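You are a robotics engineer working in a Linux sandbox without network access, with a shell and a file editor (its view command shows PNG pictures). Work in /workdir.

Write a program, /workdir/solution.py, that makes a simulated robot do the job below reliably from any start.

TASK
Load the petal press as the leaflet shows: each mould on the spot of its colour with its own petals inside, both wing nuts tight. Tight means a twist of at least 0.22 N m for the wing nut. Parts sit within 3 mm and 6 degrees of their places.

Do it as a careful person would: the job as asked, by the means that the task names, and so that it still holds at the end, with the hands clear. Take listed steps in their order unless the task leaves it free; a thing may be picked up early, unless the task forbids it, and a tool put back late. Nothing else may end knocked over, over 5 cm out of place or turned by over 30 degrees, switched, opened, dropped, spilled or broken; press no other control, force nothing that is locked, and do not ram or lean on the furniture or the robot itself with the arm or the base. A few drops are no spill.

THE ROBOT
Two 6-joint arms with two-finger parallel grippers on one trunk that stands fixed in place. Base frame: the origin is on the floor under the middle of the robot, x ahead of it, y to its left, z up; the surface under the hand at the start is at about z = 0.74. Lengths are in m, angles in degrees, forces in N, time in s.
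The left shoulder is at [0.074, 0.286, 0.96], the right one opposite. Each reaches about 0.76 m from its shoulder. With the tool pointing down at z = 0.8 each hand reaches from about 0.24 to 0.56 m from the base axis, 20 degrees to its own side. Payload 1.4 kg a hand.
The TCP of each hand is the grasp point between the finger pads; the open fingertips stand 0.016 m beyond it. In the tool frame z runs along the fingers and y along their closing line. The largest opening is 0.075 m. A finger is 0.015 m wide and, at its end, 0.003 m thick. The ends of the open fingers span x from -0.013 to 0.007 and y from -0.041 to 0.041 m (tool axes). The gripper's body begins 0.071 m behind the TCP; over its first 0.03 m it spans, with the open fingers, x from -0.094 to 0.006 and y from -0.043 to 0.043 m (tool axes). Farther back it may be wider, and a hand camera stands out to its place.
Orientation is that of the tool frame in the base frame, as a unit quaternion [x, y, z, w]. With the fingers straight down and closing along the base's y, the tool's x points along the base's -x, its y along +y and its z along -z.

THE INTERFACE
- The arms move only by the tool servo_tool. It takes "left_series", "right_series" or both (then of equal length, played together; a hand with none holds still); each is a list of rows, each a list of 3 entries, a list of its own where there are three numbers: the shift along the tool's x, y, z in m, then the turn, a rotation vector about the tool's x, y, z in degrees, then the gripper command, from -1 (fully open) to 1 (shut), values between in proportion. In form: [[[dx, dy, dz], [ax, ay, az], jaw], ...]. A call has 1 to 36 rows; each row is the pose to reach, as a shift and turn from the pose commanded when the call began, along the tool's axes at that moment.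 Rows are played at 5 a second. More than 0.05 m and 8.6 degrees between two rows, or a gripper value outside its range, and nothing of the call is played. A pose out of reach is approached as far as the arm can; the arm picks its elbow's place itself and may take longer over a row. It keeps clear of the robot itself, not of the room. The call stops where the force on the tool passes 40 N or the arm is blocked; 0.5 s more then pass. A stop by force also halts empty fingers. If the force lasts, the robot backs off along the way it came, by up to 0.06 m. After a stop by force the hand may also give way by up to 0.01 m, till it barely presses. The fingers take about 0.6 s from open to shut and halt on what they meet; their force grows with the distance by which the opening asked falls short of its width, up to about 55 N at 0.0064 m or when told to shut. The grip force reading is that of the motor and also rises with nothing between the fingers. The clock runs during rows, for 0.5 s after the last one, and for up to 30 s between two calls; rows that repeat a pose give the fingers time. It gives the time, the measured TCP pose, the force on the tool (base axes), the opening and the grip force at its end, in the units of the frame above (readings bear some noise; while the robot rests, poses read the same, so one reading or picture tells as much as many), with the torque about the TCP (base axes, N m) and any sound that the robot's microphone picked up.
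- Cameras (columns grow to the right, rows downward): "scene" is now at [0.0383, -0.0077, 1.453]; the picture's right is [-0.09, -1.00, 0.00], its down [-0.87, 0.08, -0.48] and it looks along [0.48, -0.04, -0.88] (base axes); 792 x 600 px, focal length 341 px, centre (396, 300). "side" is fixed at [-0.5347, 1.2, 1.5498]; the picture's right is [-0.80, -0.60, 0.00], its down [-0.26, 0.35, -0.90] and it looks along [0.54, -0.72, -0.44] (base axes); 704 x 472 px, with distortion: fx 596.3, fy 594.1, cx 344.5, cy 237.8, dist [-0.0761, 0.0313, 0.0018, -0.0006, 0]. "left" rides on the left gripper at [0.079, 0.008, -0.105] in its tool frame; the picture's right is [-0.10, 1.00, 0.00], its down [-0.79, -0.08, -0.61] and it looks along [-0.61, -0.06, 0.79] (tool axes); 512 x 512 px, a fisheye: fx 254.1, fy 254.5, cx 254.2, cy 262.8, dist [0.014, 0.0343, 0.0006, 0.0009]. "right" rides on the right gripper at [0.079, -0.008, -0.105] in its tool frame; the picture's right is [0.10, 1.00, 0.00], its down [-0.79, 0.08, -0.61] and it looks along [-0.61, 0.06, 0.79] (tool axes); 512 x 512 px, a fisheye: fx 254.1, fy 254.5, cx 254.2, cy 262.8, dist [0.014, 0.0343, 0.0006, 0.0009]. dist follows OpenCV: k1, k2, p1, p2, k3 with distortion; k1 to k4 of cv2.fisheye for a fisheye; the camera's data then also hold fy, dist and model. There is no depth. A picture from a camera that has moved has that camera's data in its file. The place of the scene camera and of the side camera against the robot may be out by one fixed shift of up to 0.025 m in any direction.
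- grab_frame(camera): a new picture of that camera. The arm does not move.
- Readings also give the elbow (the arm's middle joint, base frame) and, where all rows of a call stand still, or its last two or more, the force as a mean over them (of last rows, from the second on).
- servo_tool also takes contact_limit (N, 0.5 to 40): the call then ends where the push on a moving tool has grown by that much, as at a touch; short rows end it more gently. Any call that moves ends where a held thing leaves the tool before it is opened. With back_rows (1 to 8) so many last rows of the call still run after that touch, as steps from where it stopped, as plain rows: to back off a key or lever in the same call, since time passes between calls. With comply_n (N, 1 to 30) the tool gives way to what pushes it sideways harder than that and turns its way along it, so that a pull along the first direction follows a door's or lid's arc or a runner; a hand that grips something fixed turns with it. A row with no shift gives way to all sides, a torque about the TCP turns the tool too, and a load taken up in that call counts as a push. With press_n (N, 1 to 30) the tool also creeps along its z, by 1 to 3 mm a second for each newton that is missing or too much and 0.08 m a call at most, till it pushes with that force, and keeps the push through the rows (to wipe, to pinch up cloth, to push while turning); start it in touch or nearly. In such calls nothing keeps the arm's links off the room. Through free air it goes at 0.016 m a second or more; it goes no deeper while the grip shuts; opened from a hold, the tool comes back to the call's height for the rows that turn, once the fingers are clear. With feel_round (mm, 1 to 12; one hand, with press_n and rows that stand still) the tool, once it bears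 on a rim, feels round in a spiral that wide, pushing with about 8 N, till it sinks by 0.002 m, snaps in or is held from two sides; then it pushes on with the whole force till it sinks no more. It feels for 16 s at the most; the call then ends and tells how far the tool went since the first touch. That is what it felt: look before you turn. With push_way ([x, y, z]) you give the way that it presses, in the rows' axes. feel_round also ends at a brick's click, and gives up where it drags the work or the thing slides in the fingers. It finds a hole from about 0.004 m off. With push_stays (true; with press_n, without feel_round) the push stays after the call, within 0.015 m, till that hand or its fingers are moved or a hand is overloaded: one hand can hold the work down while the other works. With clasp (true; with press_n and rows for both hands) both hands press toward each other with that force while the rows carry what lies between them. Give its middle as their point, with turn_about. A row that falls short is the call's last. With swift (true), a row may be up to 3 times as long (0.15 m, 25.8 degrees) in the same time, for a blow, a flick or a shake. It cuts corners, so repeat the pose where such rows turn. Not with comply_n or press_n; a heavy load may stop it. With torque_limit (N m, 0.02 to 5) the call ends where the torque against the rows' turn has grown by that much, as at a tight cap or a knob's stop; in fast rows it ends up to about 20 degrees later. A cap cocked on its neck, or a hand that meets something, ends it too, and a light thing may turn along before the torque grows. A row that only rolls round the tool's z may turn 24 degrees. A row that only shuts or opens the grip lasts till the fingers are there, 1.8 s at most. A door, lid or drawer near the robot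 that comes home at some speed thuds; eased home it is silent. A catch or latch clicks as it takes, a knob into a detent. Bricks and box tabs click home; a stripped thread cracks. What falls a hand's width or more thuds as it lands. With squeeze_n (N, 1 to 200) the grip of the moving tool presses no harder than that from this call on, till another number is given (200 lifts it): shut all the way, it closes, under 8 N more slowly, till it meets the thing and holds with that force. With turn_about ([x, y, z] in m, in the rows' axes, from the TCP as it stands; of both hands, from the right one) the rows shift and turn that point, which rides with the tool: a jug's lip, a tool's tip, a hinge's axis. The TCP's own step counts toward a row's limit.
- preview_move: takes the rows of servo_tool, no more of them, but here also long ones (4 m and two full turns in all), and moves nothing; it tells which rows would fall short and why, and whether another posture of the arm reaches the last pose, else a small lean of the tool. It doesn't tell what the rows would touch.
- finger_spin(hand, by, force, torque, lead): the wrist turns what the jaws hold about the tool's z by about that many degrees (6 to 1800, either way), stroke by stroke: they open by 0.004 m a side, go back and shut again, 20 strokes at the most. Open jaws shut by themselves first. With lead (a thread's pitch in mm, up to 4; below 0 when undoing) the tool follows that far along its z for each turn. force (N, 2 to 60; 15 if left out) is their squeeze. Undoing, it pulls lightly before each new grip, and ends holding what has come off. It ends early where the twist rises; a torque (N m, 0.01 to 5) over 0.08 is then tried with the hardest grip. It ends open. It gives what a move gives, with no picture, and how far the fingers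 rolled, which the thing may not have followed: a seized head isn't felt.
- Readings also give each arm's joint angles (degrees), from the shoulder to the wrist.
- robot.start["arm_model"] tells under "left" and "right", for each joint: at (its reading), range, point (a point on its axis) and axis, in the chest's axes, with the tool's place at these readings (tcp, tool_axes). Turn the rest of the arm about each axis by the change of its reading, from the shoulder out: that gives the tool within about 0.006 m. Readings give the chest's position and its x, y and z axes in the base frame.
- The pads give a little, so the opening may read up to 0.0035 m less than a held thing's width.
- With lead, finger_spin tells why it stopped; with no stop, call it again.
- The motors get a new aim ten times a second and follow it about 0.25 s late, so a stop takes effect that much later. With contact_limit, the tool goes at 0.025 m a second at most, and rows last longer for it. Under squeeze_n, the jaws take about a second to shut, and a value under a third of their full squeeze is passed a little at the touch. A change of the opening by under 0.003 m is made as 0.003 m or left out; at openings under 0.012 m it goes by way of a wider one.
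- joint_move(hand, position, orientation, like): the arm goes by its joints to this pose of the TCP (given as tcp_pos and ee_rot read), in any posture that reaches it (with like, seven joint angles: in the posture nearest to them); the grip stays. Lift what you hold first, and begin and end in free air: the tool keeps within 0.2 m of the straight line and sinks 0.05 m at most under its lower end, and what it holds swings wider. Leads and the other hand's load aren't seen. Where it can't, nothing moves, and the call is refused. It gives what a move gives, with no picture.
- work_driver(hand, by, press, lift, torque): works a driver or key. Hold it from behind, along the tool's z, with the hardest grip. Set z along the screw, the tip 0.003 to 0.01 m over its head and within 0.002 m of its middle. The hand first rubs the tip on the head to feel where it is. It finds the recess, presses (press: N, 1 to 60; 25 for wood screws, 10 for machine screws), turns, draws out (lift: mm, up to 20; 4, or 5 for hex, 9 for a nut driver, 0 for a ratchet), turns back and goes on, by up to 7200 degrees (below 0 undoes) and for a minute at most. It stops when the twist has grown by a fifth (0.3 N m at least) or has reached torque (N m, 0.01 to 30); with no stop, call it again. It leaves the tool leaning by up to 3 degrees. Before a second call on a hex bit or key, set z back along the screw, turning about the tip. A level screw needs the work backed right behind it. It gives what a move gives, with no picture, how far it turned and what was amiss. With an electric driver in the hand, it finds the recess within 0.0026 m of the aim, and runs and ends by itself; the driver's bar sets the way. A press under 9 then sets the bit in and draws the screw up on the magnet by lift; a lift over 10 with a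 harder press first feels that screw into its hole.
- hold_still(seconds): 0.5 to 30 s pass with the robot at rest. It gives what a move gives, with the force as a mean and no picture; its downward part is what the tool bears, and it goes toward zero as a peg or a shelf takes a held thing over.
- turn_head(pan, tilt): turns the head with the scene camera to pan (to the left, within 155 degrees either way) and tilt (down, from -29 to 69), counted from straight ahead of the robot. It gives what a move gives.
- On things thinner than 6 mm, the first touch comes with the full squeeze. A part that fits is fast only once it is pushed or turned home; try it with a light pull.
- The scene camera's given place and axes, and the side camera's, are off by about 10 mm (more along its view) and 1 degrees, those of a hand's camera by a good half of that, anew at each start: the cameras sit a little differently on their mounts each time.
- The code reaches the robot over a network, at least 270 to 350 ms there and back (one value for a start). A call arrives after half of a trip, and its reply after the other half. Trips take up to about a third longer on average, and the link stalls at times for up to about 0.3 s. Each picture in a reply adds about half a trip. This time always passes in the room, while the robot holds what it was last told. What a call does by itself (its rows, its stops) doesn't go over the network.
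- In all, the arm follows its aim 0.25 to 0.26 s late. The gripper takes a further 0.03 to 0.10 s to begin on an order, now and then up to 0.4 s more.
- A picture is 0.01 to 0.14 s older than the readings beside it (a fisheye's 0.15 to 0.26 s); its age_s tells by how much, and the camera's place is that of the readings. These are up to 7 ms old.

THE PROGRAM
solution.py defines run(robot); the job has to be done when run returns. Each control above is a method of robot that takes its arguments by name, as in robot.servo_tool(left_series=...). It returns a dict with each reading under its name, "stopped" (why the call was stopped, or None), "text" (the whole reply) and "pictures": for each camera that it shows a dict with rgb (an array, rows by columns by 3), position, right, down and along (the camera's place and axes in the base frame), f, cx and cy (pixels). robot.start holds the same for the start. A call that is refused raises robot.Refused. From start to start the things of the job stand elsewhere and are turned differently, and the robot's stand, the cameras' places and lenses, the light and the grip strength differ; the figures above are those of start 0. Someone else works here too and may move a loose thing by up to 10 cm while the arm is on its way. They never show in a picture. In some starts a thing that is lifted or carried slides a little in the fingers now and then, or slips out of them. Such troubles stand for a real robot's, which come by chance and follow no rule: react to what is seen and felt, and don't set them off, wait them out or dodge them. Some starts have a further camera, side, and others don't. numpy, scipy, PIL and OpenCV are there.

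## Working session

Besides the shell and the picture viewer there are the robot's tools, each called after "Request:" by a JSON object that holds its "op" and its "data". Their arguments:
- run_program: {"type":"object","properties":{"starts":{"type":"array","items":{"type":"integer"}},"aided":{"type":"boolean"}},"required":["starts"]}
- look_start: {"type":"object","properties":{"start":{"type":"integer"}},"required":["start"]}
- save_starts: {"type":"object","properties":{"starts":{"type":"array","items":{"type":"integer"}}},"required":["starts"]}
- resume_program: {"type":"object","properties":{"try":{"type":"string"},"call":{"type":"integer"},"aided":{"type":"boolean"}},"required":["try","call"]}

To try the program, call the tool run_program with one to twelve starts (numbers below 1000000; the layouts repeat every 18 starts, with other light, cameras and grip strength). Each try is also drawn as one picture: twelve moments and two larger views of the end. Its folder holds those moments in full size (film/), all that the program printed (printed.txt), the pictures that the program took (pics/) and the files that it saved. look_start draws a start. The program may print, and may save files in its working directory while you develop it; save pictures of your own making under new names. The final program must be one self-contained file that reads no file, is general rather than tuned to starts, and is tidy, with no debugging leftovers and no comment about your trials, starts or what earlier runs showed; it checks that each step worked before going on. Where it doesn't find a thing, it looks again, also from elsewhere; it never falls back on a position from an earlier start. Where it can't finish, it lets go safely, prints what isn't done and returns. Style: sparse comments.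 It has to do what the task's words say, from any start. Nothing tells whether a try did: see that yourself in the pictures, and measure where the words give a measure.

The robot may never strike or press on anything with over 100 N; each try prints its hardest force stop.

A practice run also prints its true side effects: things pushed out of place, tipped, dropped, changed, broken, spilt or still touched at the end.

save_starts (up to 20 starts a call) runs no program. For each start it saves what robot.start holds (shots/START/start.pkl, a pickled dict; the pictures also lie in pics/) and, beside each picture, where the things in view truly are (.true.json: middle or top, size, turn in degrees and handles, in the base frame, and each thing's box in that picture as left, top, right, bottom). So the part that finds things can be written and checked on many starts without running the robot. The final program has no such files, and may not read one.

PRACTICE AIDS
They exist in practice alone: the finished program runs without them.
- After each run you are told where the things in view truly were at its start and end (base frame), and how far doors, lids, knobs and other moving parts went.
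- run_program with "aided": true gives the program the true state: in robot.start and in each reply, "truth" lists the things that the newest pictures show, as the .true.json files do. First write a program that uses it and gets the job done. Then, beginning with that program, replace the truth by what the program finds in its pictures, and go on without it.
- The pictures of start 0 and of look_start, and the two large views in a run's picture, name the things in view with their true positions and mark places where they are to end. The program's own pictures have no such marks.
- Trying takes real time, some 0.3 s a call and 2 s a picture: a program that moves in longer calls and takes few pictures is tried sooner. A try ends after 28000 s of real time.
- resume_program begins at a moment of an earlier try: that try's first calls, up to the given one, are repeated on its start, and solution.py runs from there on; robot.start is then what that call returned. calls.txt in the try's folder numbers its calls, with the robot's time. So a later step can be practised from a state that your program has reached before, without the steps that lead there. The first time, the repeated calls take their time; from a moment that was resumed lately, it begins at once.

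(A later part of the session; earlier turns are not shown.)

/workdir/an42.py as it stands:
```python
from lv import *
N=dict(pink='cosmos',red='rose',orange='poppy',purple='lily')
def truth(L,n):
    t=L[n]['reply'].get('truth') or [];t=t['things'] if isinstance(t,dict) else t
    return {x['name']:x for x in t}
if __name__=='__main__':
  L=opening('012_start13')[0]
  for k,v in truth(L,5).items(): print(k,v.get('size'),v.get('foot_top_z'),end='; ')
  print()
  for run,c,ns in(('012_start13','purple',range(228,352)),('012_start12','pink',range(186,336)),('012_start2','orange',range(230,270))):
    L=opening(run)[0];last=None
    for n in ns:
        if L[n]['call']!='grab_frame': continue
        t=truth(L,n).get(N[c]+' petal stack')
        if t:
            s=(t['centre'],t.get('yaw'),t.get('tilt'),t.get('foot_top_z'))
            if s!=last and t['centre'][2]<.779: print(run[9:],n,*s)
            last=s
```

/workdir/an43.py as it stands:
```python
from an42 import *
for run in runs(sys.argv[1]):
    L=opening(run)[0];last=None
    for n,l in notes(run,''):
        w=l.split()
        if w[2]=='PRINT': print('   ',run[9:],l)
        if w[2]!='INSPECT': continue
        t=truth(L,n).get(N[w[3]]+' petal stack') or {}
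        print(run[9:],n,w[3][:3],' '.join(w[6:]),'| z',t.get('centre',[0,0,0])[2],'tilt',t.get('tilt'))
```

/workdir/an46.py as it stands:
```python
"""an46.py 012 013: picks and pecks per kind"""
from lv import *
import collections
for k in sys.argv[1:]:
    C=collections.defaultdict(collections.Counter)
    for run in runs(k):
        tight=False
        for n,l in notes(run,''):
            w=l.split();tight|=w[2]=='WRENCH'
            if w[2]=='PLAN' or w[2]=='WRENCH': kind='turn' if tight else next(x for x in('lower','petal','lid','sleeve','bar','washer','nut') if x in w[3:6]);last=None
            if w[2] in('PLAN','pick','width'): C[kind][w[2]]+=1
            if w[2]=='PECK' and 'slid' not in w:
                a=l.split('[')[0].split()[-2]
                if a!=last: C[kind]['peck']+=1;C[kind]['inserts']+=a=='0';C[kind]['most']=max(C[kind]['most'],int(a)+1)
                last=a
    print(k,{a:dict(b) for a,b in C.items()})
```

```bash
cd /workdir; cp -r src src_015; python an46.py 015; for r in runs/015_*; do echo "== $r"; grep -h " PRINT " $r/notes.txt | cut -c1-110 | tr '\n' ';'; echo; done; for s in 22 34; do grep -A200 RAMP runs/015_start$s/notes.txt | grep -E "RAMP|twist|TWISTED|TEXT|LIMIT" | cut -c1-170; done
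```

```text
015 {'lower': {'PLAN': 60, 'pick': 116, 'width': 57, 'peck': 87, 'inserts': 41, 'most': 10}, 'petal': {'PLAN': 47, 'pick': 80, 'width': 41, 'peck': 77, 'inserts': 40, 'most': 7}, 'lid': {'PLAN': 59, 'pick': 115, 'width': 58, 'peck': 75, 'inserts': 40, 'most': 6}, 'sleeve': {'PLAN': 26, 'pick': 40, 'width': 20, 'peck': 35, 'inserts': 20, 'most': 3}, 'bar': {'PLAN': 14, 'pick': 23, 'width': 14, 'peck': 67, 'inserts': 14, 'most': 10}, 'washer': {'PLAN': 16, 'pick': 32, 'width': 16, 'peck': 35, 'inserts': 16, 'most': 6}, 'nut': {'PLAN': 20, 'pick': 36, 'width': 18, 'peck': 37, 'inserts': 16, 'most': 9}, 'turn': {'pick': 288, 'width': 220}}
== runs/015_start19
388 t940 PRINT sleeve 1 is not seated;521 t1253 PRINT clamp bar does not go in;578 t1389 PRINT clamp bar does not go in;645 t1545 PRINT clamp bar does not go in;713 t1704 PRINT clamp bar does not go in;782 t1863 PRINT clamp bar does not go in;847 t2017 PRINT clamp bar does not go in;851 t2027 PRINT Not done: clamp bar is not fitted; washer 1 is not fitted; washer 2 is not fitted; nut 1 is no;
== runs/015_start20
75 t193 PRINT yellow lower mould is not as it was;311 t774 PRINT pink petal stack is not as it was;318 t792 PRINT pink petal stack is not as it was;338 t839 PRINT the fingers do not get round pink petal stack;344 t854 PRINT pink petal stack is not as it was;452 t1118 PRINT the right arm stopped in row 4 (right hand): the held thing left the tool; the commanded pose ;551 t1360 PRINT the left arm stopped in row 5 (left hand): the held thing left the tool; the commanded pose is;1135 t2890 PRINT The press is loaded and tight.;
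== runs/015_start22
38 t110 PRINT blue lower mould is not as it was;416 t1057 PRINT sleeve 2 is not seated;619 t1538 PRINT nut 2 is not as it was;637 t1576 PRINT the fingers do not get round nut 2;883 t2397 PRINT The press is loaded and tight.;
== runs/015_start24
225 t551 PRINT things have moved near orange petal stack;829 t2120 PRINT The press is loaded and tight.;
== runs/015_start29
146 t360 PRINT red petal stack is not as it was;794 t2115 PRINT The press is loaded and tight.;
== runs/015_start31
103 t258 PRINT the left arm stopped in row 6 (left hand): the held thing left the tool; the commanded pose is ;423 t1026 PRINT things have moved near sleeve 2;447 t1107 PRINT things have moved near sleeve 2;471 t1185 PRINT things have moved near sleeve 2;497 t1275 PRINT things have moved near sleeve 2;521 t1354 PRINT things have moved near sleeve 2;545 t1434 PRINT things have moved near sleeve 2;549 t1445 PRINT Not done: sleeve 1 is not fitted; sleeve 2 is not fitted; clamp bar is not fitted; washer 1 is;
== runs/015_start32
20 t63 PRINT teal lower mould is not as it was;860 t2244 PRINT The press is loaded and tight.;
== runs/015_start33
754 t1990 PRINT The press is loaded and tight.;
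== runs/015_start34
350 t859 PRINT the right arm stopped in row 6 (right hand): the force on the tool passed its limit at 40 N (th;894 t2346 PRINT The press is loaded and tight.;
== runs/015_start35
108 t266 PRINT yellow lower mould does not go in;890 t2284 PRINT The press is loaded and tight.;
883 t2397 RAMP 0.8
885 t2405 TWISTED 0.0 (-124.2 0.0 70.5 y127.2 t0.0) slip 0.28 0.8 (400.5 -107.8 -0.3 y-88.8 t0.3)
893 t2426 TEXT servo_tool ['stopped in row 6 (left hand): the torque grew by the amount asked; the commanded pose is now the measured one']
893 t2426 LIMIT 34.08 [-0.17, -0.05, -0.12]
894 t2428 twist 35.73 [-0.   0.5 -0.3 -1.   0.5  1.1] [-0.05, -0.24, 0.18] [-6.9, 4.9, 0.2] 14.6
895 t2429 twist 37.6 [-0.2 -0.8  0.7 -1.1  0.6  1.9] [-0.06, -0.22, 0.36] [-6.0, 4.1, -1.4] 14.6
896 t2430 twist 38.82 [-0.  -0.8  0.8 -1.4  0.8  3. ] [0.12, -0.02, 0.45] [2.6, -5.3, -0.8] 14.6
897 t2431 twist 41.05 [-0.2 -0.9  1.1 -1.7  0.8  3.4] [-0.01, 0.01, 0.56] [1.8, -4.5, -0.1] 14.6
898 t2432 twist 43.06 [-0.2 -1.   1.1 -1.7  0.9  3.8] [-0.06, -0.11, 0.61] [2.6, -4.8, 0.2] 14.6
899 t2433 twist 45.48 [-0.2 -0.9  1.1 -1.7  0.9  4. ] [0.02, 0.09, 0.7] [3.8, -5.6, 1.4] 14.6
900 t2434 twist 47.36 [-0.2 -0.9  1.1 -1.8  1.   4.5] [-0.04, -0.13, 0.72] [3.4, -6.2, 0.4] 14.9
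901 t2436 twist 49.65 [-0.3 -0.8  0.8 -1.5  1.   4.7] [-0.11, -0.13, 0.72] [0.6, -3.3, 0.6] 14.9
902 t2437 twist 51.81 [-0.1 -0.8  0.8 -1.5  1.1  5.1] [-0.04, -0.05, 0.81] [2.5, -2.8, 0.3] 14.9
903 t2438 twist 53.96 [-0.2 -0.7  0.7 -1.4  1.   5.2] [0.01, -0.24, 0.83] [2.4, -5.3, -0.5] 14.9
905 t2440 TWISTED 53.61 (-124.0 0.0 70.4 y108.2 t0.0) slip 34.74 0.87 (400.9 -107.6 -0.3 y-88.6 t0.3)
906 t2443 RAMP 1.2
908 t2448 TWISTED 0.0 (-124.2 0.0 70.5 y108.2 t0.0) slip 0.01 0.78 (400.9 -107.9 -0.3 y-88.6 t0.3)
913 t2463 TEXT servo_tool ['stopped in row 6 (left hand): the torque grew by the amount asked; the commanded pose is now the measured one']
913 t2463 LIMIT 31.85 [-0.19, 0.03, 0.01]
914 t2465 twist 32.61 [ 0.   0.4 -0.4 -1.   0.5  2. ] [-0.27, -0.44, 0.38] [-7.6, 5.1, 0.9] 14.6
915 t2466 twist 33.62 [-0.2 -0.8  0.8 -1.3  0.9  3.6] [-0.14, 0.07, 0.67] [4.5, -5.3, -0.7] 14.9
916 t2467 twist 34.79 [-0.1 -0.7  0.7 -1.3  0.9  4.7] [-0.23, -0.35, 0.92] [1.3, -5.0, 0.0] 14.9
917 t2468 twist 37.06 [-0.2 -0.8  0.8 -1.5  1.   5.1] [-0.27, -0.38, 1.03] [0.8, -2.7, -1.1] 14.9
918 t2469 twist 38.98 [-0.2 -0.9  0.9 -1.6  1.   5.3] [-0.28, -0.58, 1.08] [-3.4, -0.2, 0.5] 14.9
919 t2470 twist 41.5 [-0.3 -0.9  1.  -1.7  1.   5.5] [-0.31, -0.4, 1.0] [-2.2, -0.2, 0.1] 14.9
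920 t2472 twist 43.39 [-0.2 -0.7  0.5 -1.2  1.   6. ] [-0.26, -0.37, 1.15] [-5.6, 1.5, -0.2] 14.9
921 t2473 twist 45.61 [-0.3 -0.1  0.6 -1.2  1.   6.2] [-0.34, -0.25, 1.15] [-3.6, 1.9, 0.8] 14.9
922 t2474 twist 47.43 [-0.4 -0.7  0.7 -1.3  1.1  6.8] [-0.3, -0.3, 1.17] [0.7, -3.4, 0.1] 14.9
923 t2475 twist 49.86 [-0.4 -0.5  0.8 -1.3  1.   6.8] [-0.39, -0.2, 1.2] [2.4, -3.9, 0.4] 14.9
924 t2476 twist 51.97 [-0.5 -0.7  0.7 -1.3  0.9  7.1] [-0.47, -0.26, 1.31] [-0.1, -1.6, -0.3] 15.2
926 t2478 TWISTED 51.05 (-124.2 0.0 70.4 y91.7 t0.0) slip 34.81 0.86 (400.5 -108.7 -0.3 y-88.7 t0.3)
894 t2346 RAMP 0.8
895 t2354 TEXT servo_tool ['stops so far: 1, the hardest at 40 N']
896 t2354 TWISTED 0.0 (-124.2 0.0 70.3 y138.0 t0.0) slip 0.18 0.81 (472.7 -88.8 -0.3 y-98.3 t0.2)
897 t2359 TEXT servo_tool ['stops so far: 1, the hardest at 40 N']
898 t2361 TEXT servo_tool ['stops so far: 1, the hardest at 40 N']
900 t2364 TEXT servo_tool ['stops so far: 1, the hardest at 40 N']
901 t2367 TEXT servo_tool ['stops so far: 1, the hardest at 40 N']
903 t2373 TEXT servo_tool ['stops so far: 1, the hardest at 40 N']
904 t2375 TEXT servo_tool ['stops so far: 1, the hardest at 40 N', 'stopped in row 7 (left hand): the torque grew by the amount asked; the commanded pose is now the measu
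904 t2375 LIMIT 32.18 [-0.11, -0.04, -0.04]
905 t2377 TEXT servo_tool ['stops so far: 1, the hardest at 40 N']
905 t2377 twist 33.9 [-0.   0.1  0.6 -1.8  0.4  1.2] [-0.07, -0.28, 0.28] [-6.1, 2.7, -1.4] 14.6
906 t2378 TEXT servo_tool ['stops so far: 1, the hardest at 40 N']
906 t2378 twist 35.01 [-0.1 -1.3  2.  -2.2  0.5  2.6] [-0.03, -0.11, 0.53] [9.0, -5.9, 0.2] 14.6
907 t2379 TEXT servo_tool ['stops so far: 1, the hardest at 40 N']
907 t2379 twist 36.81 [-0.  -0.5  0.4 -1.   0.8  3.3] [-0.17, -0.03, 0.56] [8.5, -5.7, 0.8] 15.0
908 t2380 TEXT servo_tool ['stops so far: 1, the hardest at 40 N']
908 t2380 twist 38.95 [-0.  -0.2  0.8 -1.4  0.8  3.6] [-0.14, -0.27, 0.61] [2.5, -2.3, -0.1] 15.0
909 t2381 TEXT servo_tool ['stops so far: 1, the hardest at 40 N']
909 t2381 twist 41.03 [-0.2 -1.   1.2 -1.8  0.9  4.1] [-0.2, -0.33, 0.69] [-7.0, 4.5, -4.2] 15.0
910 t2382 TEXT servo_tool ['stops so far: 1, the hardest at 40 N']
910 t2382 twist 43.02 [-0.1 -1.1  1.5 -2.1  1.   4.5] [-0.09, -0.35, 0.74] [1.2, -2.1, -0.1] 15.0
911 t2383 TEXT servo_tool ['stops so far: 1, the hardest at 40 N']
911 t2383 twist 45.18 [-0.2 -1.3  1.8 -2.4  1.1  4.9] [-0.26, -0.31, 0.78] [-5.6, 2.3, -3.6] 15.0
912 t2384 TEXT servo_tool ['stops so far: 1, the hardest at 40 N']
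912 t2384 twist 47.79 [-0.2 -1.   1.3 -1.9  0.9  4.7] [-0.24, -0.28, 0.81] [-1.1, 0.0, -2.3] 15.0
913 t2385 TEXT servo_tool ['stops so far: 1, the hardest at 40 N']
913 t2385 twist 49.88 [-0.3 -1.1  1.6 -2.1  1.1  5.2] [-0.29, -0.27, 0.98] [8.3, -5.0, -0.8] 15.0
914 t2387 TEXT servo_tool ['stops so far: 1, the hardest at 40 N']
915 t2387 TWISTED 49.66 (-124.1 0.1 70.2 y121.6 t0.0) slip 33.46 0.82 (472.0 -88.7 -0.3 y-98.2 t0.2)
916 t2391 TEXT servo_tool ['stops so far: 1, the hardest at 40 N']
916 t2391 RAMP 1.2
917 t2395 TEXT servo_tool ['stops so far: 1, the hardest at 40 N']
918 t2395 TWISTED 0.0 (-124.2 -0.0 70.3 y121.6 t0.0) slip 0.01 0.83 (472.7 -88.4 -0.3 y-98.2 t0.2)
919 t2400 TEXT servo_tool ['stops so far: 1, the hardest at 40 N']
920 t2402 TEXT servo_tool ['stops so far: 1, the hardest at 40 N']
922 t2405 TEXT servo_tool ['stops so far: 1, the hardest at 40 N']
923 t2408 TEXT servo_tool ['stops so far: 1, the hardest at 40 N']
925 t2411 TEXT servo_tool ['stops so far: 1, the hardest at 40 N']
926 t2415 TEXT servo_tool ['stops so far: 1, the hardest at 40 N']
928 t2420 TEXT servo_tool ['stops so far: 1, the hardest at 40 N']
929 t2422 TEXT servo_tool ['stops so far: 1, the hardest at 40 N', 'stopped in row 7 (left hand): the torque grew by the amount asked; the commanded pose is now the measu
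929 t2422 LIMIT 37.7 [-0.01, -0.02, 0.06]
930 t2424 TEXT servo_tool ['stops so far: 1, the hardest at 40 N']
930 t2424 twist 38.11 [ 0.1 -0.5  0.2 -1.2  0.7  2.4] [0.23, 0.01, 0.5] [6.2, -4.9, 1.1] 15.0
931 t2425 TEXT servo_tool ['stops so far: 1, the hardest at 40 N']
931 t2425 twist 38.78 [-0.2  0.8 -0.7 -1.5  1.   4.2] [0.2, 0.04, 0.84] [-3.5, -0.3, 1.1] 15.0
932 t2426 TEXT servo_tool ['stops so far: 1, the hardest at 40 N']
932 t2426 twist 40.4 [-0.1 -0.1  0.4 -1.7  1.2  5. ] [0.31, 0.07, 0.95] [-2.0, -0.9, -0.8] 15.0
933 t2427 TEXT servo_tool ['stops so far: 1, the hardest at 40 N']
933 t2427 twist 42.74 [-0.1 -0.4  0.1 -1.3  1.2  5.2] [0.4, 0.14, 1.03] [1.8, -3.7, -0.2] 15.0
934 t2428 TEXT servo_tool ['stops so far: 1, the hardest at 40 N']
934 t2428 twist 45.09 [-0.1  0.8 -0.7 -1.5  1.2  5.1] [0.31, -0.04, 1.07] [-8.8, 2.2, 0.0] 15.0
935 t2429 TEXT servo_tool ['stops so far: 1, the hardest at 40 N']
935 t2429 twist 47.43 [-0.2  0.2 -0.3 -1.6  1.3  5.4] [0.36, 0.14, 1.08] [3.5, -4.6, 0.6] 15.0
936 t2430 TEXT servo_tool ['stops so far: 1, the hardest at 40 N']
936 t2430 twist 49.41 [ 0.   0.2  0.2 -1.6  1.4  5.8] [0.42, -0.14, 1.27] [-9.9, 2.2, -0.3] 15.3
937 t2432 TEXT servo_tool ['stops so far: 1, the hardest at 40 N']
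937 t2432 twist 51.51 [-0.2 -0.1 -0.  -1.6  1.5  6. ] [0.46, -0.07, 1.16] [-3.7, -1.3, -1.1] 15.3
938 t2434 TEXT servo_tool ['stops so far: 1, the hardest at 40 N']
939 t2434 TWISTED 52.1 (-124.2 0.0 70.3 y109.4 t0.1) slip 39.99 0.82 (472.9 -88.2 -0.3 y-97.8 t0.2)
940 t2437 TEXT servo_tool ['stops so far: 1, the hardest at 40 N']
```

```bash
cd /workdir && python an43.py 015 | grep -v PRINT | grep -B1 -A1 -v "tilt 0" | cut -c1-90
```

```text
19 131 ora 0.86 0.95 [ 0.3 -1.6 3.2] [-0.4 -2. 0.1] | z 0.774 tilt 9
19 139 ora 0.98 0.93 [-0.9 1.1 0.5] [-0.3 -0.4 -0.4] | z 0.771 tilt 0
19 167 red 0.92 1.0 [-1. 0.6 1.8] [ 2.5 7.6 -0.1] | z 0.774 tilt 10
19 175 red 0.93 0.9 [0.2 0.1 0.2] [ 0.5 -0.1 0.3] | z 0.771 tilt 0
19 200 pur 0.98 0.86 [ 0.3 -0.5 0.2] [0.4 0.1 0. ] | z 0.771 tilt 0
19 225 pin 0.93 0.83 [ 0.9 -1. 2.3] [-1. -3.6 -0. ] | z 0.774 tilt 11
19 233 pin 1.0 0.92 [ 0.1 -1.3 1.4] [-3.5 -0. 2.5] | z 0.773 tilt 6
19 241 pin 1.0 0.82 [-0.2 0.8 -0. ] [-0.4 0.2 0.1] | z 0.771 tilt 0
--
20 259 ora 0.94 0.98 [-0.3 0.8 -0. ] [0.6 0.4 0.4] | z 0.771 tilt 0
20 297 red 0.84 0.98 [-0. -1.4 2.4] [-5.1 -6. 0.1] | z 0.774 tilt 9
20 305 red 0.96 0.91 [-0.4 -1.5 -0.2] [-0.6 -0.4 -0.1] | z 0.771 tilt 0
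20 380 pin 1.0 0.79 [-1. 0. 2.8] [-2.1 5.1 0.7] | z 0.774 tilt 10
20 388 pin 1.0 0.94 [ 0.6 0. -0.3] [-0.1 0.3 -1.1] | z 0.771 tilt 0
22 151 pur 0.89 0.88 [-0.1 -0.2 0. ] [-0.6 0. -1.4] | z 0.771 tilt 0
22 171 red 0.8 0.77 [-0.3 -1.1 2. ] [-3.7 4.1 0.6] | z 0.774 tilt 10
22 179 red 0.8 0.81 [ 0.9 -0.5 -0.1] [-0.4 -0.4 -0.1] | z 0.771 tilt 0
22 207 ora 0.84 0.93 [0.5 1.2 0.2] [1. 0.8 0.5] | z 0.771 tilt 0
22 227 pin 0.91 0.83 [-0.9 0.1 1.7] [1. 3.9 1.5] | z 0.773 tilt 11
22 235 pin 0.97 0.92 [ 0.2 -1.2 0.3] [-1.2 -0.1 -0.3] | z 0.771 tilt 0
--
24 279 pin 0.88 0.96 [ 0.1 -0.4 0.2] [-0.6 0.5 0.2] | z 0.771 tilt 0
24 302 ora 0.76 1.0 [0.3 1.4 2.1] [ 5.1 -1.1 0.7] | z 0.774 tilt 9
24 310 ora 0.98 0.68 [ 0.3 -1.6 -0.1] [-0.2 -0.3 -0.2] | z 0.771 tilt 0
--
29 242 red 0.83 0.93 [ 0.1 1.2 -0.3] [-0.1 0. 0.1] | z 0.771 tilt 0
31 196 pur 0.96 0.79 [0.9 1.6 2.6] [ 2.8 -4.6 1.2] | z 0.774 tilt 13
31 204 pur 0.78 0.76 [ 0.7 -1.3 0.1] [-0.1 -0.2 -1.2] | z 0.771 tilt 0
31 227 ora 0.91 1.0 [-1. 0.3 2.6] [-0.9 3.2 -0.3] | z 0.774 tilt 8
31 235 ora 0.79 0.76 [ 0. 0.1 -0.1] [ 0.8 -0.1 -0.5] | z 0.771 tilt 0
31 259 red 0.81 0.93 [-0.5 0.7 1.2] [-1.4 6.1 9.8] | z 0.774 tilt 9
31 267 red 0.85 0.98 [ 0.9 0.4 -0.2] [-0.4 -0.3 -1. ] | z 0.771 tilt 0
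31 315 pin 0.94 0.94 [0.6 1.3 1.3] [ 3.4 -0.9 -1.1] | z 0.774 tilt 6
31 323 pin 1.0 0.91 [-0.2 -1.2 -0.1] [-0.2 0.3 -0.1] | z 0.771 tilt 0
--
32 179 ora 0.88 0.98 [0.1 1.1 0.1] [0.3 0.4 1.1] | z 0.771 tilt 0
32 206 red 0.87 0.84 [-0.8 -0.9 2.3] [-4.9 5. 0.1] | z 0.774 tilt 9
32 214 red 0.85 0.81 [-0.1 -0.7 -0.2] [-0.4 -0.3 -0.1] | z 0.771 tilt 0
32 237 pin 0.69 0.65 [-0.3 -0.1 2.4] [-2. 4.3 -0.3] | z 0.774 tilt 12
32 245 pin 0.97 0.94 [ 0.6 -0.5 -0.3] [-0.1 0.3 -1.3] | z 0.771 tilt 0
33 190 red 0.94 1.0 [-0.5 -0.7 1.6] [-3.8 5.1 1.1] | z 0.775 tilt 10
33 198 red 0.82 0.83 [-0.5 -0.2 0.1] [-0.9 -0.2 -0.7] | z 0.771 tilt 0
--
33 268 ora 0.87 0.91 [-0.1 1. 0.3] [0.2 0.6 0.7] | z 0.771 tilt 0
34 199 red 0.92 0.95 [-0.8 -0.1 1.8] [-3. 5.1 0.3] | z 0.774 tilt 10
34 207 red 0.77 0.83 [ 0.4 -0.6 -0.4] [-0.4 0.2 0.6] | z 0.771 tilt 0
--
35 276 red 0.76 0.98 [-0.4 0.5 -0.1] [-0.5 -0. 0.1] | z 0.771 tilt 0
35 298 ora 0.68 0.91 [0.2 1.1 2.3] [3.9 1.1 1.3] | z 0.774 tilt 9
35 306 ora 0.72 0.83 [ 0.3 -1.1 0.4] [0. 0.4 0.3] | z 0.771 tilt 0
```

```bash
cd /workdir && ls && wc -l src/* && cat src/job.py
```

```text
a.png
a1.png
a2.png
a3.png
an1.py
an10.py
an11.py
an12.py
an13.py
an14.py
an15.py
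an16.py
an17.py
an18.py
an19.py
an2.py
an20.py
an21.py
an22.py
an23.py
an24.py
an25.py
an26.py
an27.py
an28.py
an29.py
an3.py
an30.py
an31.py
an32.py
an33.py
an34.py
an35.py
an36.py
an37.py
an38.py
an39.py
an4.py
an40.py
an41.py
an42.py
an43.py
an44.py
an45.py
an46.py
an5.py
an6.py
an7.py
an8.py
an9.py
b.png
build.sh
c.png
cases_petal.pkl
cases_sleeve.pkl
dev.py
ed.py
hollow.pkl
idx.py
jl.py
kinerr.pkl
last.ed
lay.py
layouts.pkl
lv.py
m1.png
m1.txt
m2.txt
mock.py
mont.py
mounts.pkl
nt.sh
o1.txt
o2.txt
off.py
par.pkl
par0.pkl
parA.pkl
pics
raw.pkl
res.pkl
res0.pkl
resA.pkl
rest.pkl
rp.pkl
rp.py
runs
shots
sm.py
solution.py
src
src_009
src_010
src_012
src_015
src_old
start0
sumstarts.py
t1.py
t2.py
t3.py
t4.py
   180 src/arm.py
   205 src/bench.py
    38 src/cam.py
     2 src/devhead.py
    33 src/devtail.py
   167 src/find.py
   514 src/job.py
   171 src/kin.py
   106 src/parts.py
   244 src/plan.py
    45 src/probe1.py
    66 src/probe2.py
    34 src/probe3.py
    45 src/probe4.py
    96 src/shape.py
    19 src/snap.py
   221 src/view.py
   169 src/world.py
   108 src/x1.py
     9 src/x2.py
     6 src/x3.py
    23 src/x4.py
  2501 total


# ---------------------------------------------------------------- the job

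SQUEEZE = {"petal": 6, "lower": 40, "lid": 40}
# How far a part is aimed below where it engages, and how far it has to sink then to count as entered, in mm.
PECKS = {"lower": [(7, 2.3)], "petal": [(2.5, 0)], "lid": [(8, 4.2)], "nut": [(7, 3.5)]}
DEEP_PECKS = [(10, 4.5), (18, 12)]
SLOPPY = 0


class Job:
    PATIENCE = 9

    def __init__(self, robot):
        self.robot, self.bench = robot, Bench(robot)
        b = self.bench
        self.base, self.world = b.base, b.world
        self.stages = [b.lowers, b.petals, b.lids, b.sleeves, [b.bar], b.washers, b.nuts]
        self.beds = dict(zip(b.petals + b.lids, b.lowers * 2))
        self.tight, self.failures = set(), []

    # ------------------------------------------------------------ where things belong

    def free_seats(self, body, stage):
        """The places for a part, in the axes of the press."""
        if body.kind in ("lower", "petal", "lid"):
            xs = [PITCH * (stage.index(body) - 1.5)]
        else:
            xs = [0] if body.kind == "bar" else [-STUD, STUD]
        seats = [flat(x * MM, HOLLOW.get(body.paint, 0) * MM, (PLATE + SEAT[body.kind]) * MM) for x in xs]
        return [T for T in seats if all(b.seat is None or abs(b.seat - T)[0, 3] > 0.01 for b in stage)]

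    def site(self, body, seat):
        """A seat in the room's axes; petals and lids go by their lower mould, which has some play in its pocket."""
        lower = self.beds.get(body)
        if lower is None or lower.seat is None:
            return self.base.pose() @ seat
        return lower.pose() @ inv(lower.seat) @ seat

    def offset(self, body, seat):
        return untwist(inv(self.site(body, seat)) @ body.pose())

    def height(self, body, seat):
        """The highest point of a part's foot over its seat."""
        foot = body.shape.corners[body.shape.corners[:, 2] == 0] * 0.8 * (body.kind in ("lower", "lid", "bar"))
        return apply(twist(self.offset(body, seat)), foot)[:, 2].max()

    # ------------------------------------------------------------ moving about

    def park(self, arm):
        if not arm.parked:
            arm.play(route(self.bench, arm, arm.pose(q=arm.ready)) + [arm.rest])
            arm.parked = True

    def go(self, arm, T, opening=None):
        self.park(arm.other)
        if opening is not None:
            arm.opening = min(opening, arm.WIDE)
        arm.settle(route(self.bench, arm, T))

    def clearance(self, arm, body, T, width, spares):
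        """The opening that keeps the fingers farthest from both the part and its neighbours, and that distance."""
        openings = np.minimum(width + 2 * spares, arm.WIDE)
        gaps = Room(self.bench, [body]).hand(arm, np.array([raised(T, 3 * MM)] * len(spares)), openings)
        best = (np.minimum(gaps, spares) + 0.05 * spares).argmax()
        return openings[best], gaps[best]

    # ------------------------------------------------------------ taking a part

    def sight(self, arm, body):
        """Makes sure that a part still lies as planned."""
        planned = body.pose()
        self.bench.look(arm, body)
        change = min((untwist(inv(planned) @ T) for T in twins(body, body.pose())), key=lambda x: abs(x[5]))
        if not body.known or body.missed() or norm(change[:3]) > 8 * MM or norm(change[3:]) > 9 * DEG:
            raise Trouble(body.name + " is not as it was")
        body.move(planned @ twist(change))

    def approach(self, arm, body, grip):
        self.park(arm.other)
        arm.anchor(arm.goal)
        self.go(arm, raised(body.pose() @ grip.pose, 0.035), grip.width + 0.03)
        self.sight(arm, body)
        T = body.pose() @ grip.pose
        opening, gap = self.clearance(arm, body, T, grip.width, np.arange(3, 11) * MM)
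        if gap < -1.5 * MM or (self.bench.changed and not all(b.known for b in self.bench.parts)):
            raise Trouble("things have moved near " + body.name)
        arm.opening = opening
        arm.settle([arm.near(raised(T, body.shape.corners[:, 2].max() + (6 - TIP_HEIGHT[body.kind]) * MM), 0.0)])

    def reach_round(self, arm, body, grip, slack=1.0):
        """Lowers the open fingers round a part and tells how far they are off."""
        aim = np.zeros(6)
        for attempt in range(4):
            arm.glide(body.pose() @ grip.pose @ twist(aim), 3 * MM)
            self.sight(arm, body)
            off = untwist(inv(arm.pose()) @ body.pose() @ grip.pose)
            note("pick", body.name, "off", off[:3] / MM, off[3:] / DEG, "support", round(body.support, 2))
            if (abs(off) < sigmas(2, 1.2, 2.5, 2.5) * (slack + attempt ** 2 / 6)).all():
                return off
            aim += 0.5 * np.clip(off, -sigmas(4, 3, 3, 3), sigmas(4, 3, 3, 3))
            arm.rise(6 * MM)
        raise Trouble("the fingers do not get round " + body.name)

    def grasp(self, arm, body, grip):
        off = self.reach_round(arm, body, grip)
        arm.jaws(0.0, squeeze_n=SQUEEZE.get(body.kind, 200))
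        note("width", arm.width / MM, grip.width / MM, arm.reply[arm.name + "_grip_force"])
        if not grip.narrowest - 4.5 * MM < arm.width < grip.width + (6 if grip.rough else 2.5) * MM:
            body.sure = False
            self.world.loosen(body.at, sigmas(3, 0, 0, 3))
            raise Trouble("the grip on %s failed" % body.name)
        return off

    def gripped(self, arm, body, grip, off):
        """The closing fingers centre a part and square it up, as far as friction lets them."""
        off[[1, 3] + [5] * (body.kind not in ("petal", "nut"))] = 0
        squared = np.clip((grip.width - arm.width - MM) / (grip.width - grip.narrowest + 1e-6), 0, 1)
        G = grip.pose @ twist(squared * untwist(inv(grip.pose) @ grip.square))
        body.move(raised(arm.pose() @ twist(off) @ inv(G), 0.4 * MM))
        self.world.loosen(body.at, sigmas(0.9, 0.3, 0.7, 2 * (body.kind not in ROUND)) * (3.5 if grip.rough else 1))

    def taken(self, arm, body):
        arm.holding = body
        self.bench.look(arm)
        body.hang(arm)

    def pick(self, move):
        arm, body = move.arm, move.body
        body.move(move.start)
        self.world.loosen(body.at, sigmas(1, 0, 0, 0))
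        self.approach(arm, body, move.grip)
        self.gripped(arm, body, move.grip, self.grasp(arm, body, move.grip))
        self.taken(arm, body)
        note("took", body.name, body.local[:3, 3] / MM, round(body.support, 2))
        arm.rise(0.02)

    def watch(self, arm):
        """Looks at the held part, which may have sagged in the fingers."""
        body, (x, y, _) = arm.holding, arm.pose()[:3, :3].T
        if arm.width < 8 * MM:
            raise Trouble(body.name + " has slipped out")
        pads = apply(arm.pose(), (0, 0, 12 * MM))
        body.doubt([MM * UP, 0.15 * MM * x, 0.1 * MM * y], [1.2 * DEG * y, 0.2 * DEG * x, 0.3 * DEG * UP], pads)
        view = self.bench.look(arm)
        if body.support < 0.5:
            note("regain", body.support)
            body.doubt([3 * MM * UP, 1.5 * MM * x], [5 * DEG * y, 2 * DEG * UP], pads)
            self.bench.follow(view, arm)

    # ------------------------------------------------------------ fitting a part

    def carried(self, body, seat, height):
        """The tool's pose that holds a part over a seat."""
        return raised(self.site(body, seat), height) @ inv(body.local)

    def peck(self, arm, body, seat, aim, attempt):
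        entry = ENTRY[body.kind] * MM
        for depth, enough in PECKS.get(body.kind, DEEP_PECKS):
            arm.glide(self.carried(body, aim, entry - depth * MM), 2 * MM, 0.0 if body.kind == "petal" else 1.5)
            self.watch(arm)
            off, sunk = self.offset(body, seat), entry - self.height(body, seat) > enough * MM
            note("PECK", body.name, attempt, (entry - self.height(body, seat)) / MM, off[:3] / MM, off[3:] / DEG, round(body.support, 2), body.local[:3, 3] / MM)
            if body.kind == "petal":
                sight = apply(inv(body.pose()), arm.camera.pose()[:3, 3])
                off[:3] -= sight / sight[2] * (off[2] - np.clip(off[2], entry - 1.5 * MM, entry))
                note("PECK", body.name, "slid", off[:3] / MM, off[3:] / DEG, body.local[:3, 3] / MM)
                return norm(off[:2]) < (0.9 + 0.2 * attempt + SLOPPY) * MM and abs(off[5]) < 2.5 * DEG
            if not sunk or norm(off[:2]) > 4 * MM:
                return False
        return body.kind != "nut" or self.start_thread(arm, body, seat)

    def insert(self, arm, body, seat):
        """Comes down on the place again and again, a little aside each time, until the part goes in."""
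        entry, learnt = ENTRY[body.kind] * MM, np.zeros(6)
        self.go(arm, self.carried(body, seat, entry + 14 * MM))
        self.watch(arm)
        note("held", body.name, self.offset(body, seat)[:3] / MM, round(body.support, 2), body.local[:3, 3] / MM)
        for attempt in range(10):
            if self.base.gone() or body.gone():
                break
            reach, way = 0.6 * MM * math.sqrt(max(0, attempt - 1)) * (body.kind != "petal"), 2.4 * attempt
            aside = np.array([reach * math.cos(way), reach * math.sin(way), 0, 0, 0, 0])
            aim = seat @ twist(aside + learnt)
            arm.settle([arm.near(self.carried(body, aim, entry + 7 * MM), 0.0)])
            if not attempt:
                self.watch(arm)
            if self.peck(arm, body, seat, aim, attempt):
                return
            learnt += np.clip(aside - self.offset(body, seat), -sigmas(2, 0, 0, 1), sigmas(2, 0, 0, 1)) / 3.5
            self.world.loosen(self.base.at, sigmas(0.4, 0, 0, 0.15))
            arm.rise(max(entry + 5 * MM - self.offset(body, seat)[2], 4 * MM))
        raise Trouble(body.name + " does not go in")

    def release(self, arm, parent):
        body, arm.holding = arm.holding, None
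        body.hang(parent)
        arm.jaws(self.clearance(arm, body, arm.pose(), arm.width, np.array([2, 3, 4.5, 6]) * MM)[0])

    def set_down(self, arm, body, T):
        self.go(arm, raised(T, 0.04) @ inv(body.local))
        self.watch(arm)
        arm.settle([arm.near(raised(T, 0.01) @ inv(body.local), 0.0)])
        arm.glide(raised(T, -1.5 * MM) @ inv(body.local), 3 * MM, 1.0)
        self.release(arm, None)
        x, y, _ = body.pose()[:3, 3]
        body.put(flat(x, y, T[2, 3], yaw_of(body.pose())), sigmas(2, 0.05, 0.05, body.yaw_doubt(2)))
        arm.rise(0.03)
        self.bench.look(arm, body)

    def fit(self, arm, body, seat):
        if body.kind not in ("petal", "nut") and self.height(body, seat) > MM:
            arm.glide(self.carried(body, seat, -1.5 * MM), 4 * MM, 1.0)
        note("down", self.offset(body, seat)[:3] / MM)
        self.release(arm, self.base)
        if body.kind == "petal":
            return Bedding(self, arm, body, seat).work()
        self.world.loosen(body.at, sigmas(0.6, 1.5, 1.5, body.yaw_doubt(1)))
        arm.rise(0.03)
        self.verify(arm, body, seat)

    def verify(self, arm, body, seat):
        """What has gone down a stud is caught there; anything else has to look as good on its seat as off it."""
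        if body.kind == "nut":
            seat = seat @ twist(self.offset(body, seat) * (0, 0, 1, 0, 0, 1))
        view = self.bench.picture(arm.name)
        self.bench.follow(view, arm)
        x, free = self.offset(body, seat), body.support
        sigma = sigmas(0.5, 1.5 if body.kind == "nut" else 0.5, 0.3, body.yaw_doubt(1.5 if body.kind == "nut" else 0.7))
        least = 0.25 if body.kind in (*ROUND, "nut") else max(0.45, body.support - 0.12)
        if self.bench.confirm(view, arm, body, self.site(body, seat), sigma, least):
            body.seat = seat
        note("RESULT", body.name, True, body.seat is not None, x[:3] / MM, x[3:] / DEG, "support", free, body.support)
        if body.seat is None:
            body.sure = free > 0.6
            self.world.loosen(body.at, sigmas(1, 2, 3, body.yaw_doubt(1)))
            raise Trouble(body.name + " is not seated")

    def place(self, move):
        arm, body, seat = move.arm, move.body, inv(self.base.pose()) @ move.end
        self.pick(move)
        if not move.final:
            return self.set_down(arm, body, move.end)
        try:
            self.insert(arm, body, seat)
        except Trouble:
            if arm.width > 8 * MM and not self.threaded(body, seat):
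                self.set_down(arm, body, move.start)
            raise
        self.fit(arm, body, seat)

    # ------------------------------------------------------------ the wing nuts

    def threaded(self, body, seat):
        return body.kind == "nut" and norm(self.offset(body, seat)[:2]) < 4 * MM and self.height(body, seat) < 9 * MM

    def start_thread(self, arm, nut, seat):
        """Turns the nut under a light push, then tries with a pull whether the thread has taken."""
        T, axis = arm.pose(), nut.pose()[:3, 3]
        turn = arm.led([arm.near(turned(T, axis, -a * DEG), 0.0) for a in range(5, 61, 5)])
        arm.play([q + arm.strain(q, axis, 3) for q in turn])
        arm.play([arm.q - arm.bias + arm.strain(arm.q, axis, -force) for force in (0, 2, 4, 5, 5)])
        self.watch(arm)
        note("THREAD", self.height(nut, seat) / MM)
        return self.threaded(nut, seat)

    # ------------------------------------------------------------ the whole job

    def recover(self):
        """Lets go and lifts the hands clear."""
        for arm in self.bench.arms:
            if arm.parked:
                continue
            body = arm.holding
            if body and arm.width > 8 * MM:
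                self.release(arm, None)
                self.world.loosen(body.at, sigmas(3, 4, 4, body.yaw_doubt(2)))
            elif body:
                body.forget()
                arm.holding = None
            elif arm.opening == 0 and arm.width > 3 * MM:
                arm.jaws(arm.width + 0.012)
            if arm.pose()[2, 3] < TABLE + 0.1:
                arm.rise(0.03)
            if arm.opening < 0.03:
                arm.jaws(0.05)
            self.bench.look(arm, body)

    def look_round(self, arm, stops):
        side, (x, y, _) = arm.chain.side, self.base.pose()[:3, 3]
        for dy, z, yaw, opening in stops:
            R = rot_axis(1, -10 * DEG) @ rot_axis(2, yaw * side) @ DOWN
            self.go(arm, pose(R, (x - 0.07, y + dy * side + 0.04, z)), opening)
            self.bench.look(arm)
            yield

    def search(self, wanted):
        """Looks with the head, and then with the hands, until these parts are found."""
        for arm in self.bench.arms:
            self.park(arm)
        self.bench.survey()
        for arm in self.bench.arms[::-1]:
            tour = self.look_round(arm, [(dy, 0.95, yaw, arm.WIDE) for dy, yaw in ((0.2, 0.3), (0.4, -0.2), (0.3, 1.2), (0.1, -1.2))])
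            while not all(b.known for b in wanted) and next(tour, True) is None:
                pass

    def prepare(self):
        """Finds the parts with the head, and learns each arm's errors from a few pictures."""
        for arm in self.bench.arms:
            arm.parked = arm.anchor(arm.rest)
            self.park(arm)
        for pan, tilt in ((0, 58), (-12, 52), (12, 64)):
            self.robot.turn_head(pan=pan, tilt=tilt)
            if self.bench.explore():
                break
        else:
            raise Trouble("the press is not to be seen")
        for arm in self.bench.arms[::-1]:
            list(self.look_round(arm, ((0.15, 0.92, 0.0, 0.075), (0.25, 0.88, 0.9, 0.0), (0.12, 0.87, -1.3, 0.04))))

    def next_move(self, stage, todo):
        moves = [Planner(self.bench, b, self.failures).plan(self.base.pose() @ seat) for b in todo if b.known
                 for seat in self.free_seats(b, stage)]
        moves = [m for m in moves if m.cost < np.inf]
        if not moves:
            self.bench.changed = True
            raise Trouble("found no way to fit " + ", ".join(b.name for b in todo))
        move = min(moves, key=lambda m: 0.3 * m.cost + m.arm.parked - 3 * m.grip.cost * m.final
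                   - 9 * (m.body.parent is self.base))
        note("PLAN", move.body.name, move.arm.name, round(move.grip.lean / DEG), move.grip.width / MM, round(move.cost, 1), move.final, show(move.start), show(move.end))
        return move

    def undone(self):
        return ([b.name + " is not fitted" for stage in self.stages for b in stage if b.seat is None]
                + [nut.name + " is not tight" for nut in self.bench.nuts if nut not in self.tight])

    def step(self):
        if self.bench.mapped is None:
            return self.prepare()
        for stage in self.stages:
            todo = [b for b in stage if b.seat is None]
            if todo and (self.bench.changed or not all(b.known for b in todo)):
                self.search(todo)
            if todo:
                self.failures.append(self.next_move(stage, todo))
                self.place(self.failures[-1])
                return self.failures.pop()
        if self.bench.changed:
            self.search([])
        nut = next(nut for nut in self.bench.nuts[::-1] if nut not in self.tight)
        Tightening(self, nut).work()
        self.tight.add(nut)

    def work(self):
        fewest, idle, upset = np.inf, 0, False
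        while self.undone() and idle < self.PATIENCE:
            try:
                if upset:
                    self.recover()
                upset = False
                self.step()
            except (Trouble, self.robot.Refused) as trouble:
                print(trouble)
                upset = True
            idle = 0 if len(self.undone()) < fewest else idle + 1
            fewest = min(fewest, len(self.undone()))
        try:
            if upset:
                self.recover()
            self.search([])
        except (Trouble, self.robot.Refused) as trouble:
            print(trouble)
        print("Not done: " + "; ".join(self.undone()) if self.undone() else "The press is loaded and tight.")


class Bedding:
    """Checks that a petal stack lies down in its hollow, and nudges it off the rim with the shut fingers if not."""

    def __init__(self, job, arm, stack, seat):
        self.job, self.arm, self.stack, self.seat = job, arm, stack, seat

    def stance(self, spots, turn, way=(0, 0)):
        """Poses of the fingertips just over these spots of the mould, best about so far round from the present
        heading, and with their flat side facing along the way."""
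        arm, top = self.arm, raised(self.job.site(self.stack, self.seat), (ENTRY["petal"] + 0.8) * MM)
        planner = Planner(self.job.bench, self.stack, holds=[(k * math.pi / 8, 0) for k in range(16)])
        poses = top @ pose(p=at(spots, 0))
        apart = norm(rotvec((inv(arm.pose()) @ top @ planner.G)[:, :3, :3]))
        costs = planner.costs(arm, poses).max(0) + (6 if turn else 0.3) * (apart - turn) ** 2
        costs -= 1.5 * abs(planner.G[:, :2, 1] @ way) ** 2
        if costs.min() == np.inf:
            raise Trouble("found no way to bed " + self.stack.name)
        note("stance", apart[costs.argmin()] / DEG, planner.leans[costs.argmin()] / DEG, planner.G[costs.argmin(), :2, 0] @ way, costs.min())
        return poses @ planner.G[costs.argmin()]

    def inspect(self):
        """One picture cannot tell a shift from a lift, so the stack is seen from two sides."""
        job, stack = self.job, self.stack
        stack.put(raised(job.site(stack, self.seat), MM), sigmas(1.5, 1.5, 3, 2.5), job.base)
        job.bench.follow(job.bench.picture(self.arm.name), self.arm)
        support = stack.support
        job.go(self.arm, raised(self.stance([(0, 0)], 75 * DEG)[0], 0.025), 0.0)
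        job.bench.look(self.arm, stack)
        off = job.offset(stack, self.seat)
        note("INSPECT", stack.name, support, stack.support, off[:3] / MM, off[3:] / DEG)
        level = off[2] / MM + norm(off[3:5]) / (3 * DEG) < 1.6
        return stack.known and min(support, stack.support) > 0.5 and level and (abs(off) < sigmas(2.5, 2, 4, 4)).all()

    def nudge(self, again):
        arm, off, outline = self.arm, self.job.offset(self.stack, self.seat), PETALS[self.stack.paint] * MM
        ways = np.array([(1, 0), (-1, 0), (0, 1), (0, -1)])
        need = ways @ (off[:2] / (1.5 * MM) + np.array([-off[4], off[3]]) / (4 * DEG)) * (1, 1, 1, 1.5)
        k = (need / (1 + 2 * again)).argmax()
        again[k] += 1
        way, reach = ways[k], outline @ ways[k]
        edge = outline[reach == reach.max()].mean(0)
        start, end = self.stance([edge + way * (14 * MM + max(way @ off[:2], 0)), edge - way * 1.5 * MM], 0, way)
        self.job.go(arm, raised(start, 0.02), 0.0)
        arm.glide(start, 4 * MM)
        arm.glide(end, 3 * MM, start=start)
        note("nudged", way, (arm.pose() - end)[:3, 3] / MM)
        arm.glide(start, start=end)
        self.job.go(arm, raised(end, 0.025))

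    def work(self):
        stack, again = self.stack, np.zeros(4)
        self.arm.rise(0.025)
        while not self.inspect():
            off = self.job.offset(stack, self.seat)
            if not stack.known or again.sum() > 4 or (abs(off) > sigmas(8, 8, 25, 14)).any():
                level = self.job.site(stack, self.seat) @ flat(*off[:2], ENTRY["petal"] * MM, off[5])
                if stack.known:
                    stack.put(level, sigmas(1.5, 0.2, 0.2, 3), self.job.base)
                raise Trouble(stack.name + " is not seated")
            self.nudge(again)
        stack.seat = self.seat


class Tightening:
    """Runs a wing nut down its stud, stroke by stroke. The wrist's torque reading includes its own friction."""
    LIGHT_SQUEEZE, BEARING, TIGHT = 22, 0.12, 0.48
    OPEN = 0.055

    def __init__(self, job, nut):
        self.job, self.nut = job, nut
        self.arm, self.lean, self.low, self.high = Planner(job.bench, nut, holds=[(0, 50)]).sweep()
        note("WRENCH", self.arm.name, self.lean / DEG, self.low / DEG, self.high / DEG)

    def heading(self, T):
        middle = (self.low + self.high) / 2
        return middle + wrap(yaw_of(T @ pose(DOWN)) - middle)

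    def grip(self):
        """The grip on the hub that leaves the longest stroke; the wings may pass askew between the fingers."""
        wings, behind = yaw_of(self.nut.pose()), max(25 * DEG, 185 * DEG - (self.high - self.low))
        ahead = (self.high + behind - wings) % math.pi - behind
        return Grip(self.nut, self.lean, self.high - max(ahead - 10 * DEG, 0) - wings, HUB)

    def swing(self, T, end, step=8 * DEG):
        """Joint poses that are T turned about the stud, from the present heading to another."""
        start, axis = self.heading(self.arm.pose()), self.nut.pose()[:3, 3]
        headings = np.linspace(start, end, int(abs(end - start) / step) + 2)[1:]
        return [self.arm.near(turned(T, axis, a - self.heading(T)), 0.0) for a in headings]

    def stroke(self):
        """Turns the nut lightly till it bears, then in small firm steps, and tells whether it is tight."""
        arm, T, torques = self.arm, self.arm.pose(), [0.0]
        try:
            arm.play(arm.led(self.swing(T, self.low)), torque_limit=self.BEARING)
        except Trouble:
            note("LIMIT", (self.heading(T) - self.heading(arm.pose())) / DEG, arm.reply[arm.name + "_moment"])
            for q in self.swing(T, self.low, 2.5 * DEG):
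                arm.play(arm.led([q]), squeeze_n=200)
                torques.append(arm.reply[arm.name + "_moment"][2])
                note("twist", (self.heading(T) - self.heading(arm.pose())) / DEG, (arm.goal + arm.bias - arm.q) / DEG, arm.reply[arm.name + "_moment"], arm.reply[arm.name + "_wrist_force"], arm.width / MM)
                if np.mean(torques[-2:]) > self.TIGHT:
                    return True
        return False

    def advance(self, angle):
        """Moves the nut's model along the thread and checks it against a picture."""
        nut, world = self.nut, self.job.world
        z = max(nut.local[2, 3] - LEAD * MM * angle / (2 * math.pi), (PLATE + SEAT["nut"]) * MM)
        nut.local = nut.seat = flat(*nut.seat[:2, 3], z, yaw_of(nut.local) - angle)
        nut.sure = False
        world.reset(nut.at, sigmas(0.2, 0.5, 0.1, 5))
        world.loosen(self.job.base.at, sigmas(1, 0, 0, 1))
        self.job.bench.look(self.arm)
        note("TWISTED", angle / DEG, show(nut.local), "slip", wrap(yaw_of(nut.local) - yaw_of(nut.seat), math.pi) / DEG, nut.support, show(self.job.base.pose()))

    def work(self):
        arm, nut = self.arm, self.nut
        self.job.go(arm, raised(nut.pose() @ self.grip().pose, 0.03), self.OPEN)
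        self.advance(0.0)
        for _ in range(50):
            grip = self.grip()
            T = raised(nut.pose() @ grip.pose, 5 * MM)
            arm.settle(self.swing(T, self.heading(T)))
            self.job.reach_round(arm, nut, grip, 1.6)
            arm.jaws(0.0, squeeze_n=self.LIGHT_SQUEEZE)
            note("width", arm.width / MM)
            tight = self.stroke()
            arm.jaws(self.OPEN)
            self.advance(self.heading(T) - self.heading(arm.pose()))
            if tight:
                break
        arm.rise(0.035)
        if not tight or nut.local[2, 3] > (PLATE + SEAT["nut"] + 3) * MM:
            raise Trouble(nut.name + " does not run down its thread")


def run(robot):
    Job(robot).work()
```

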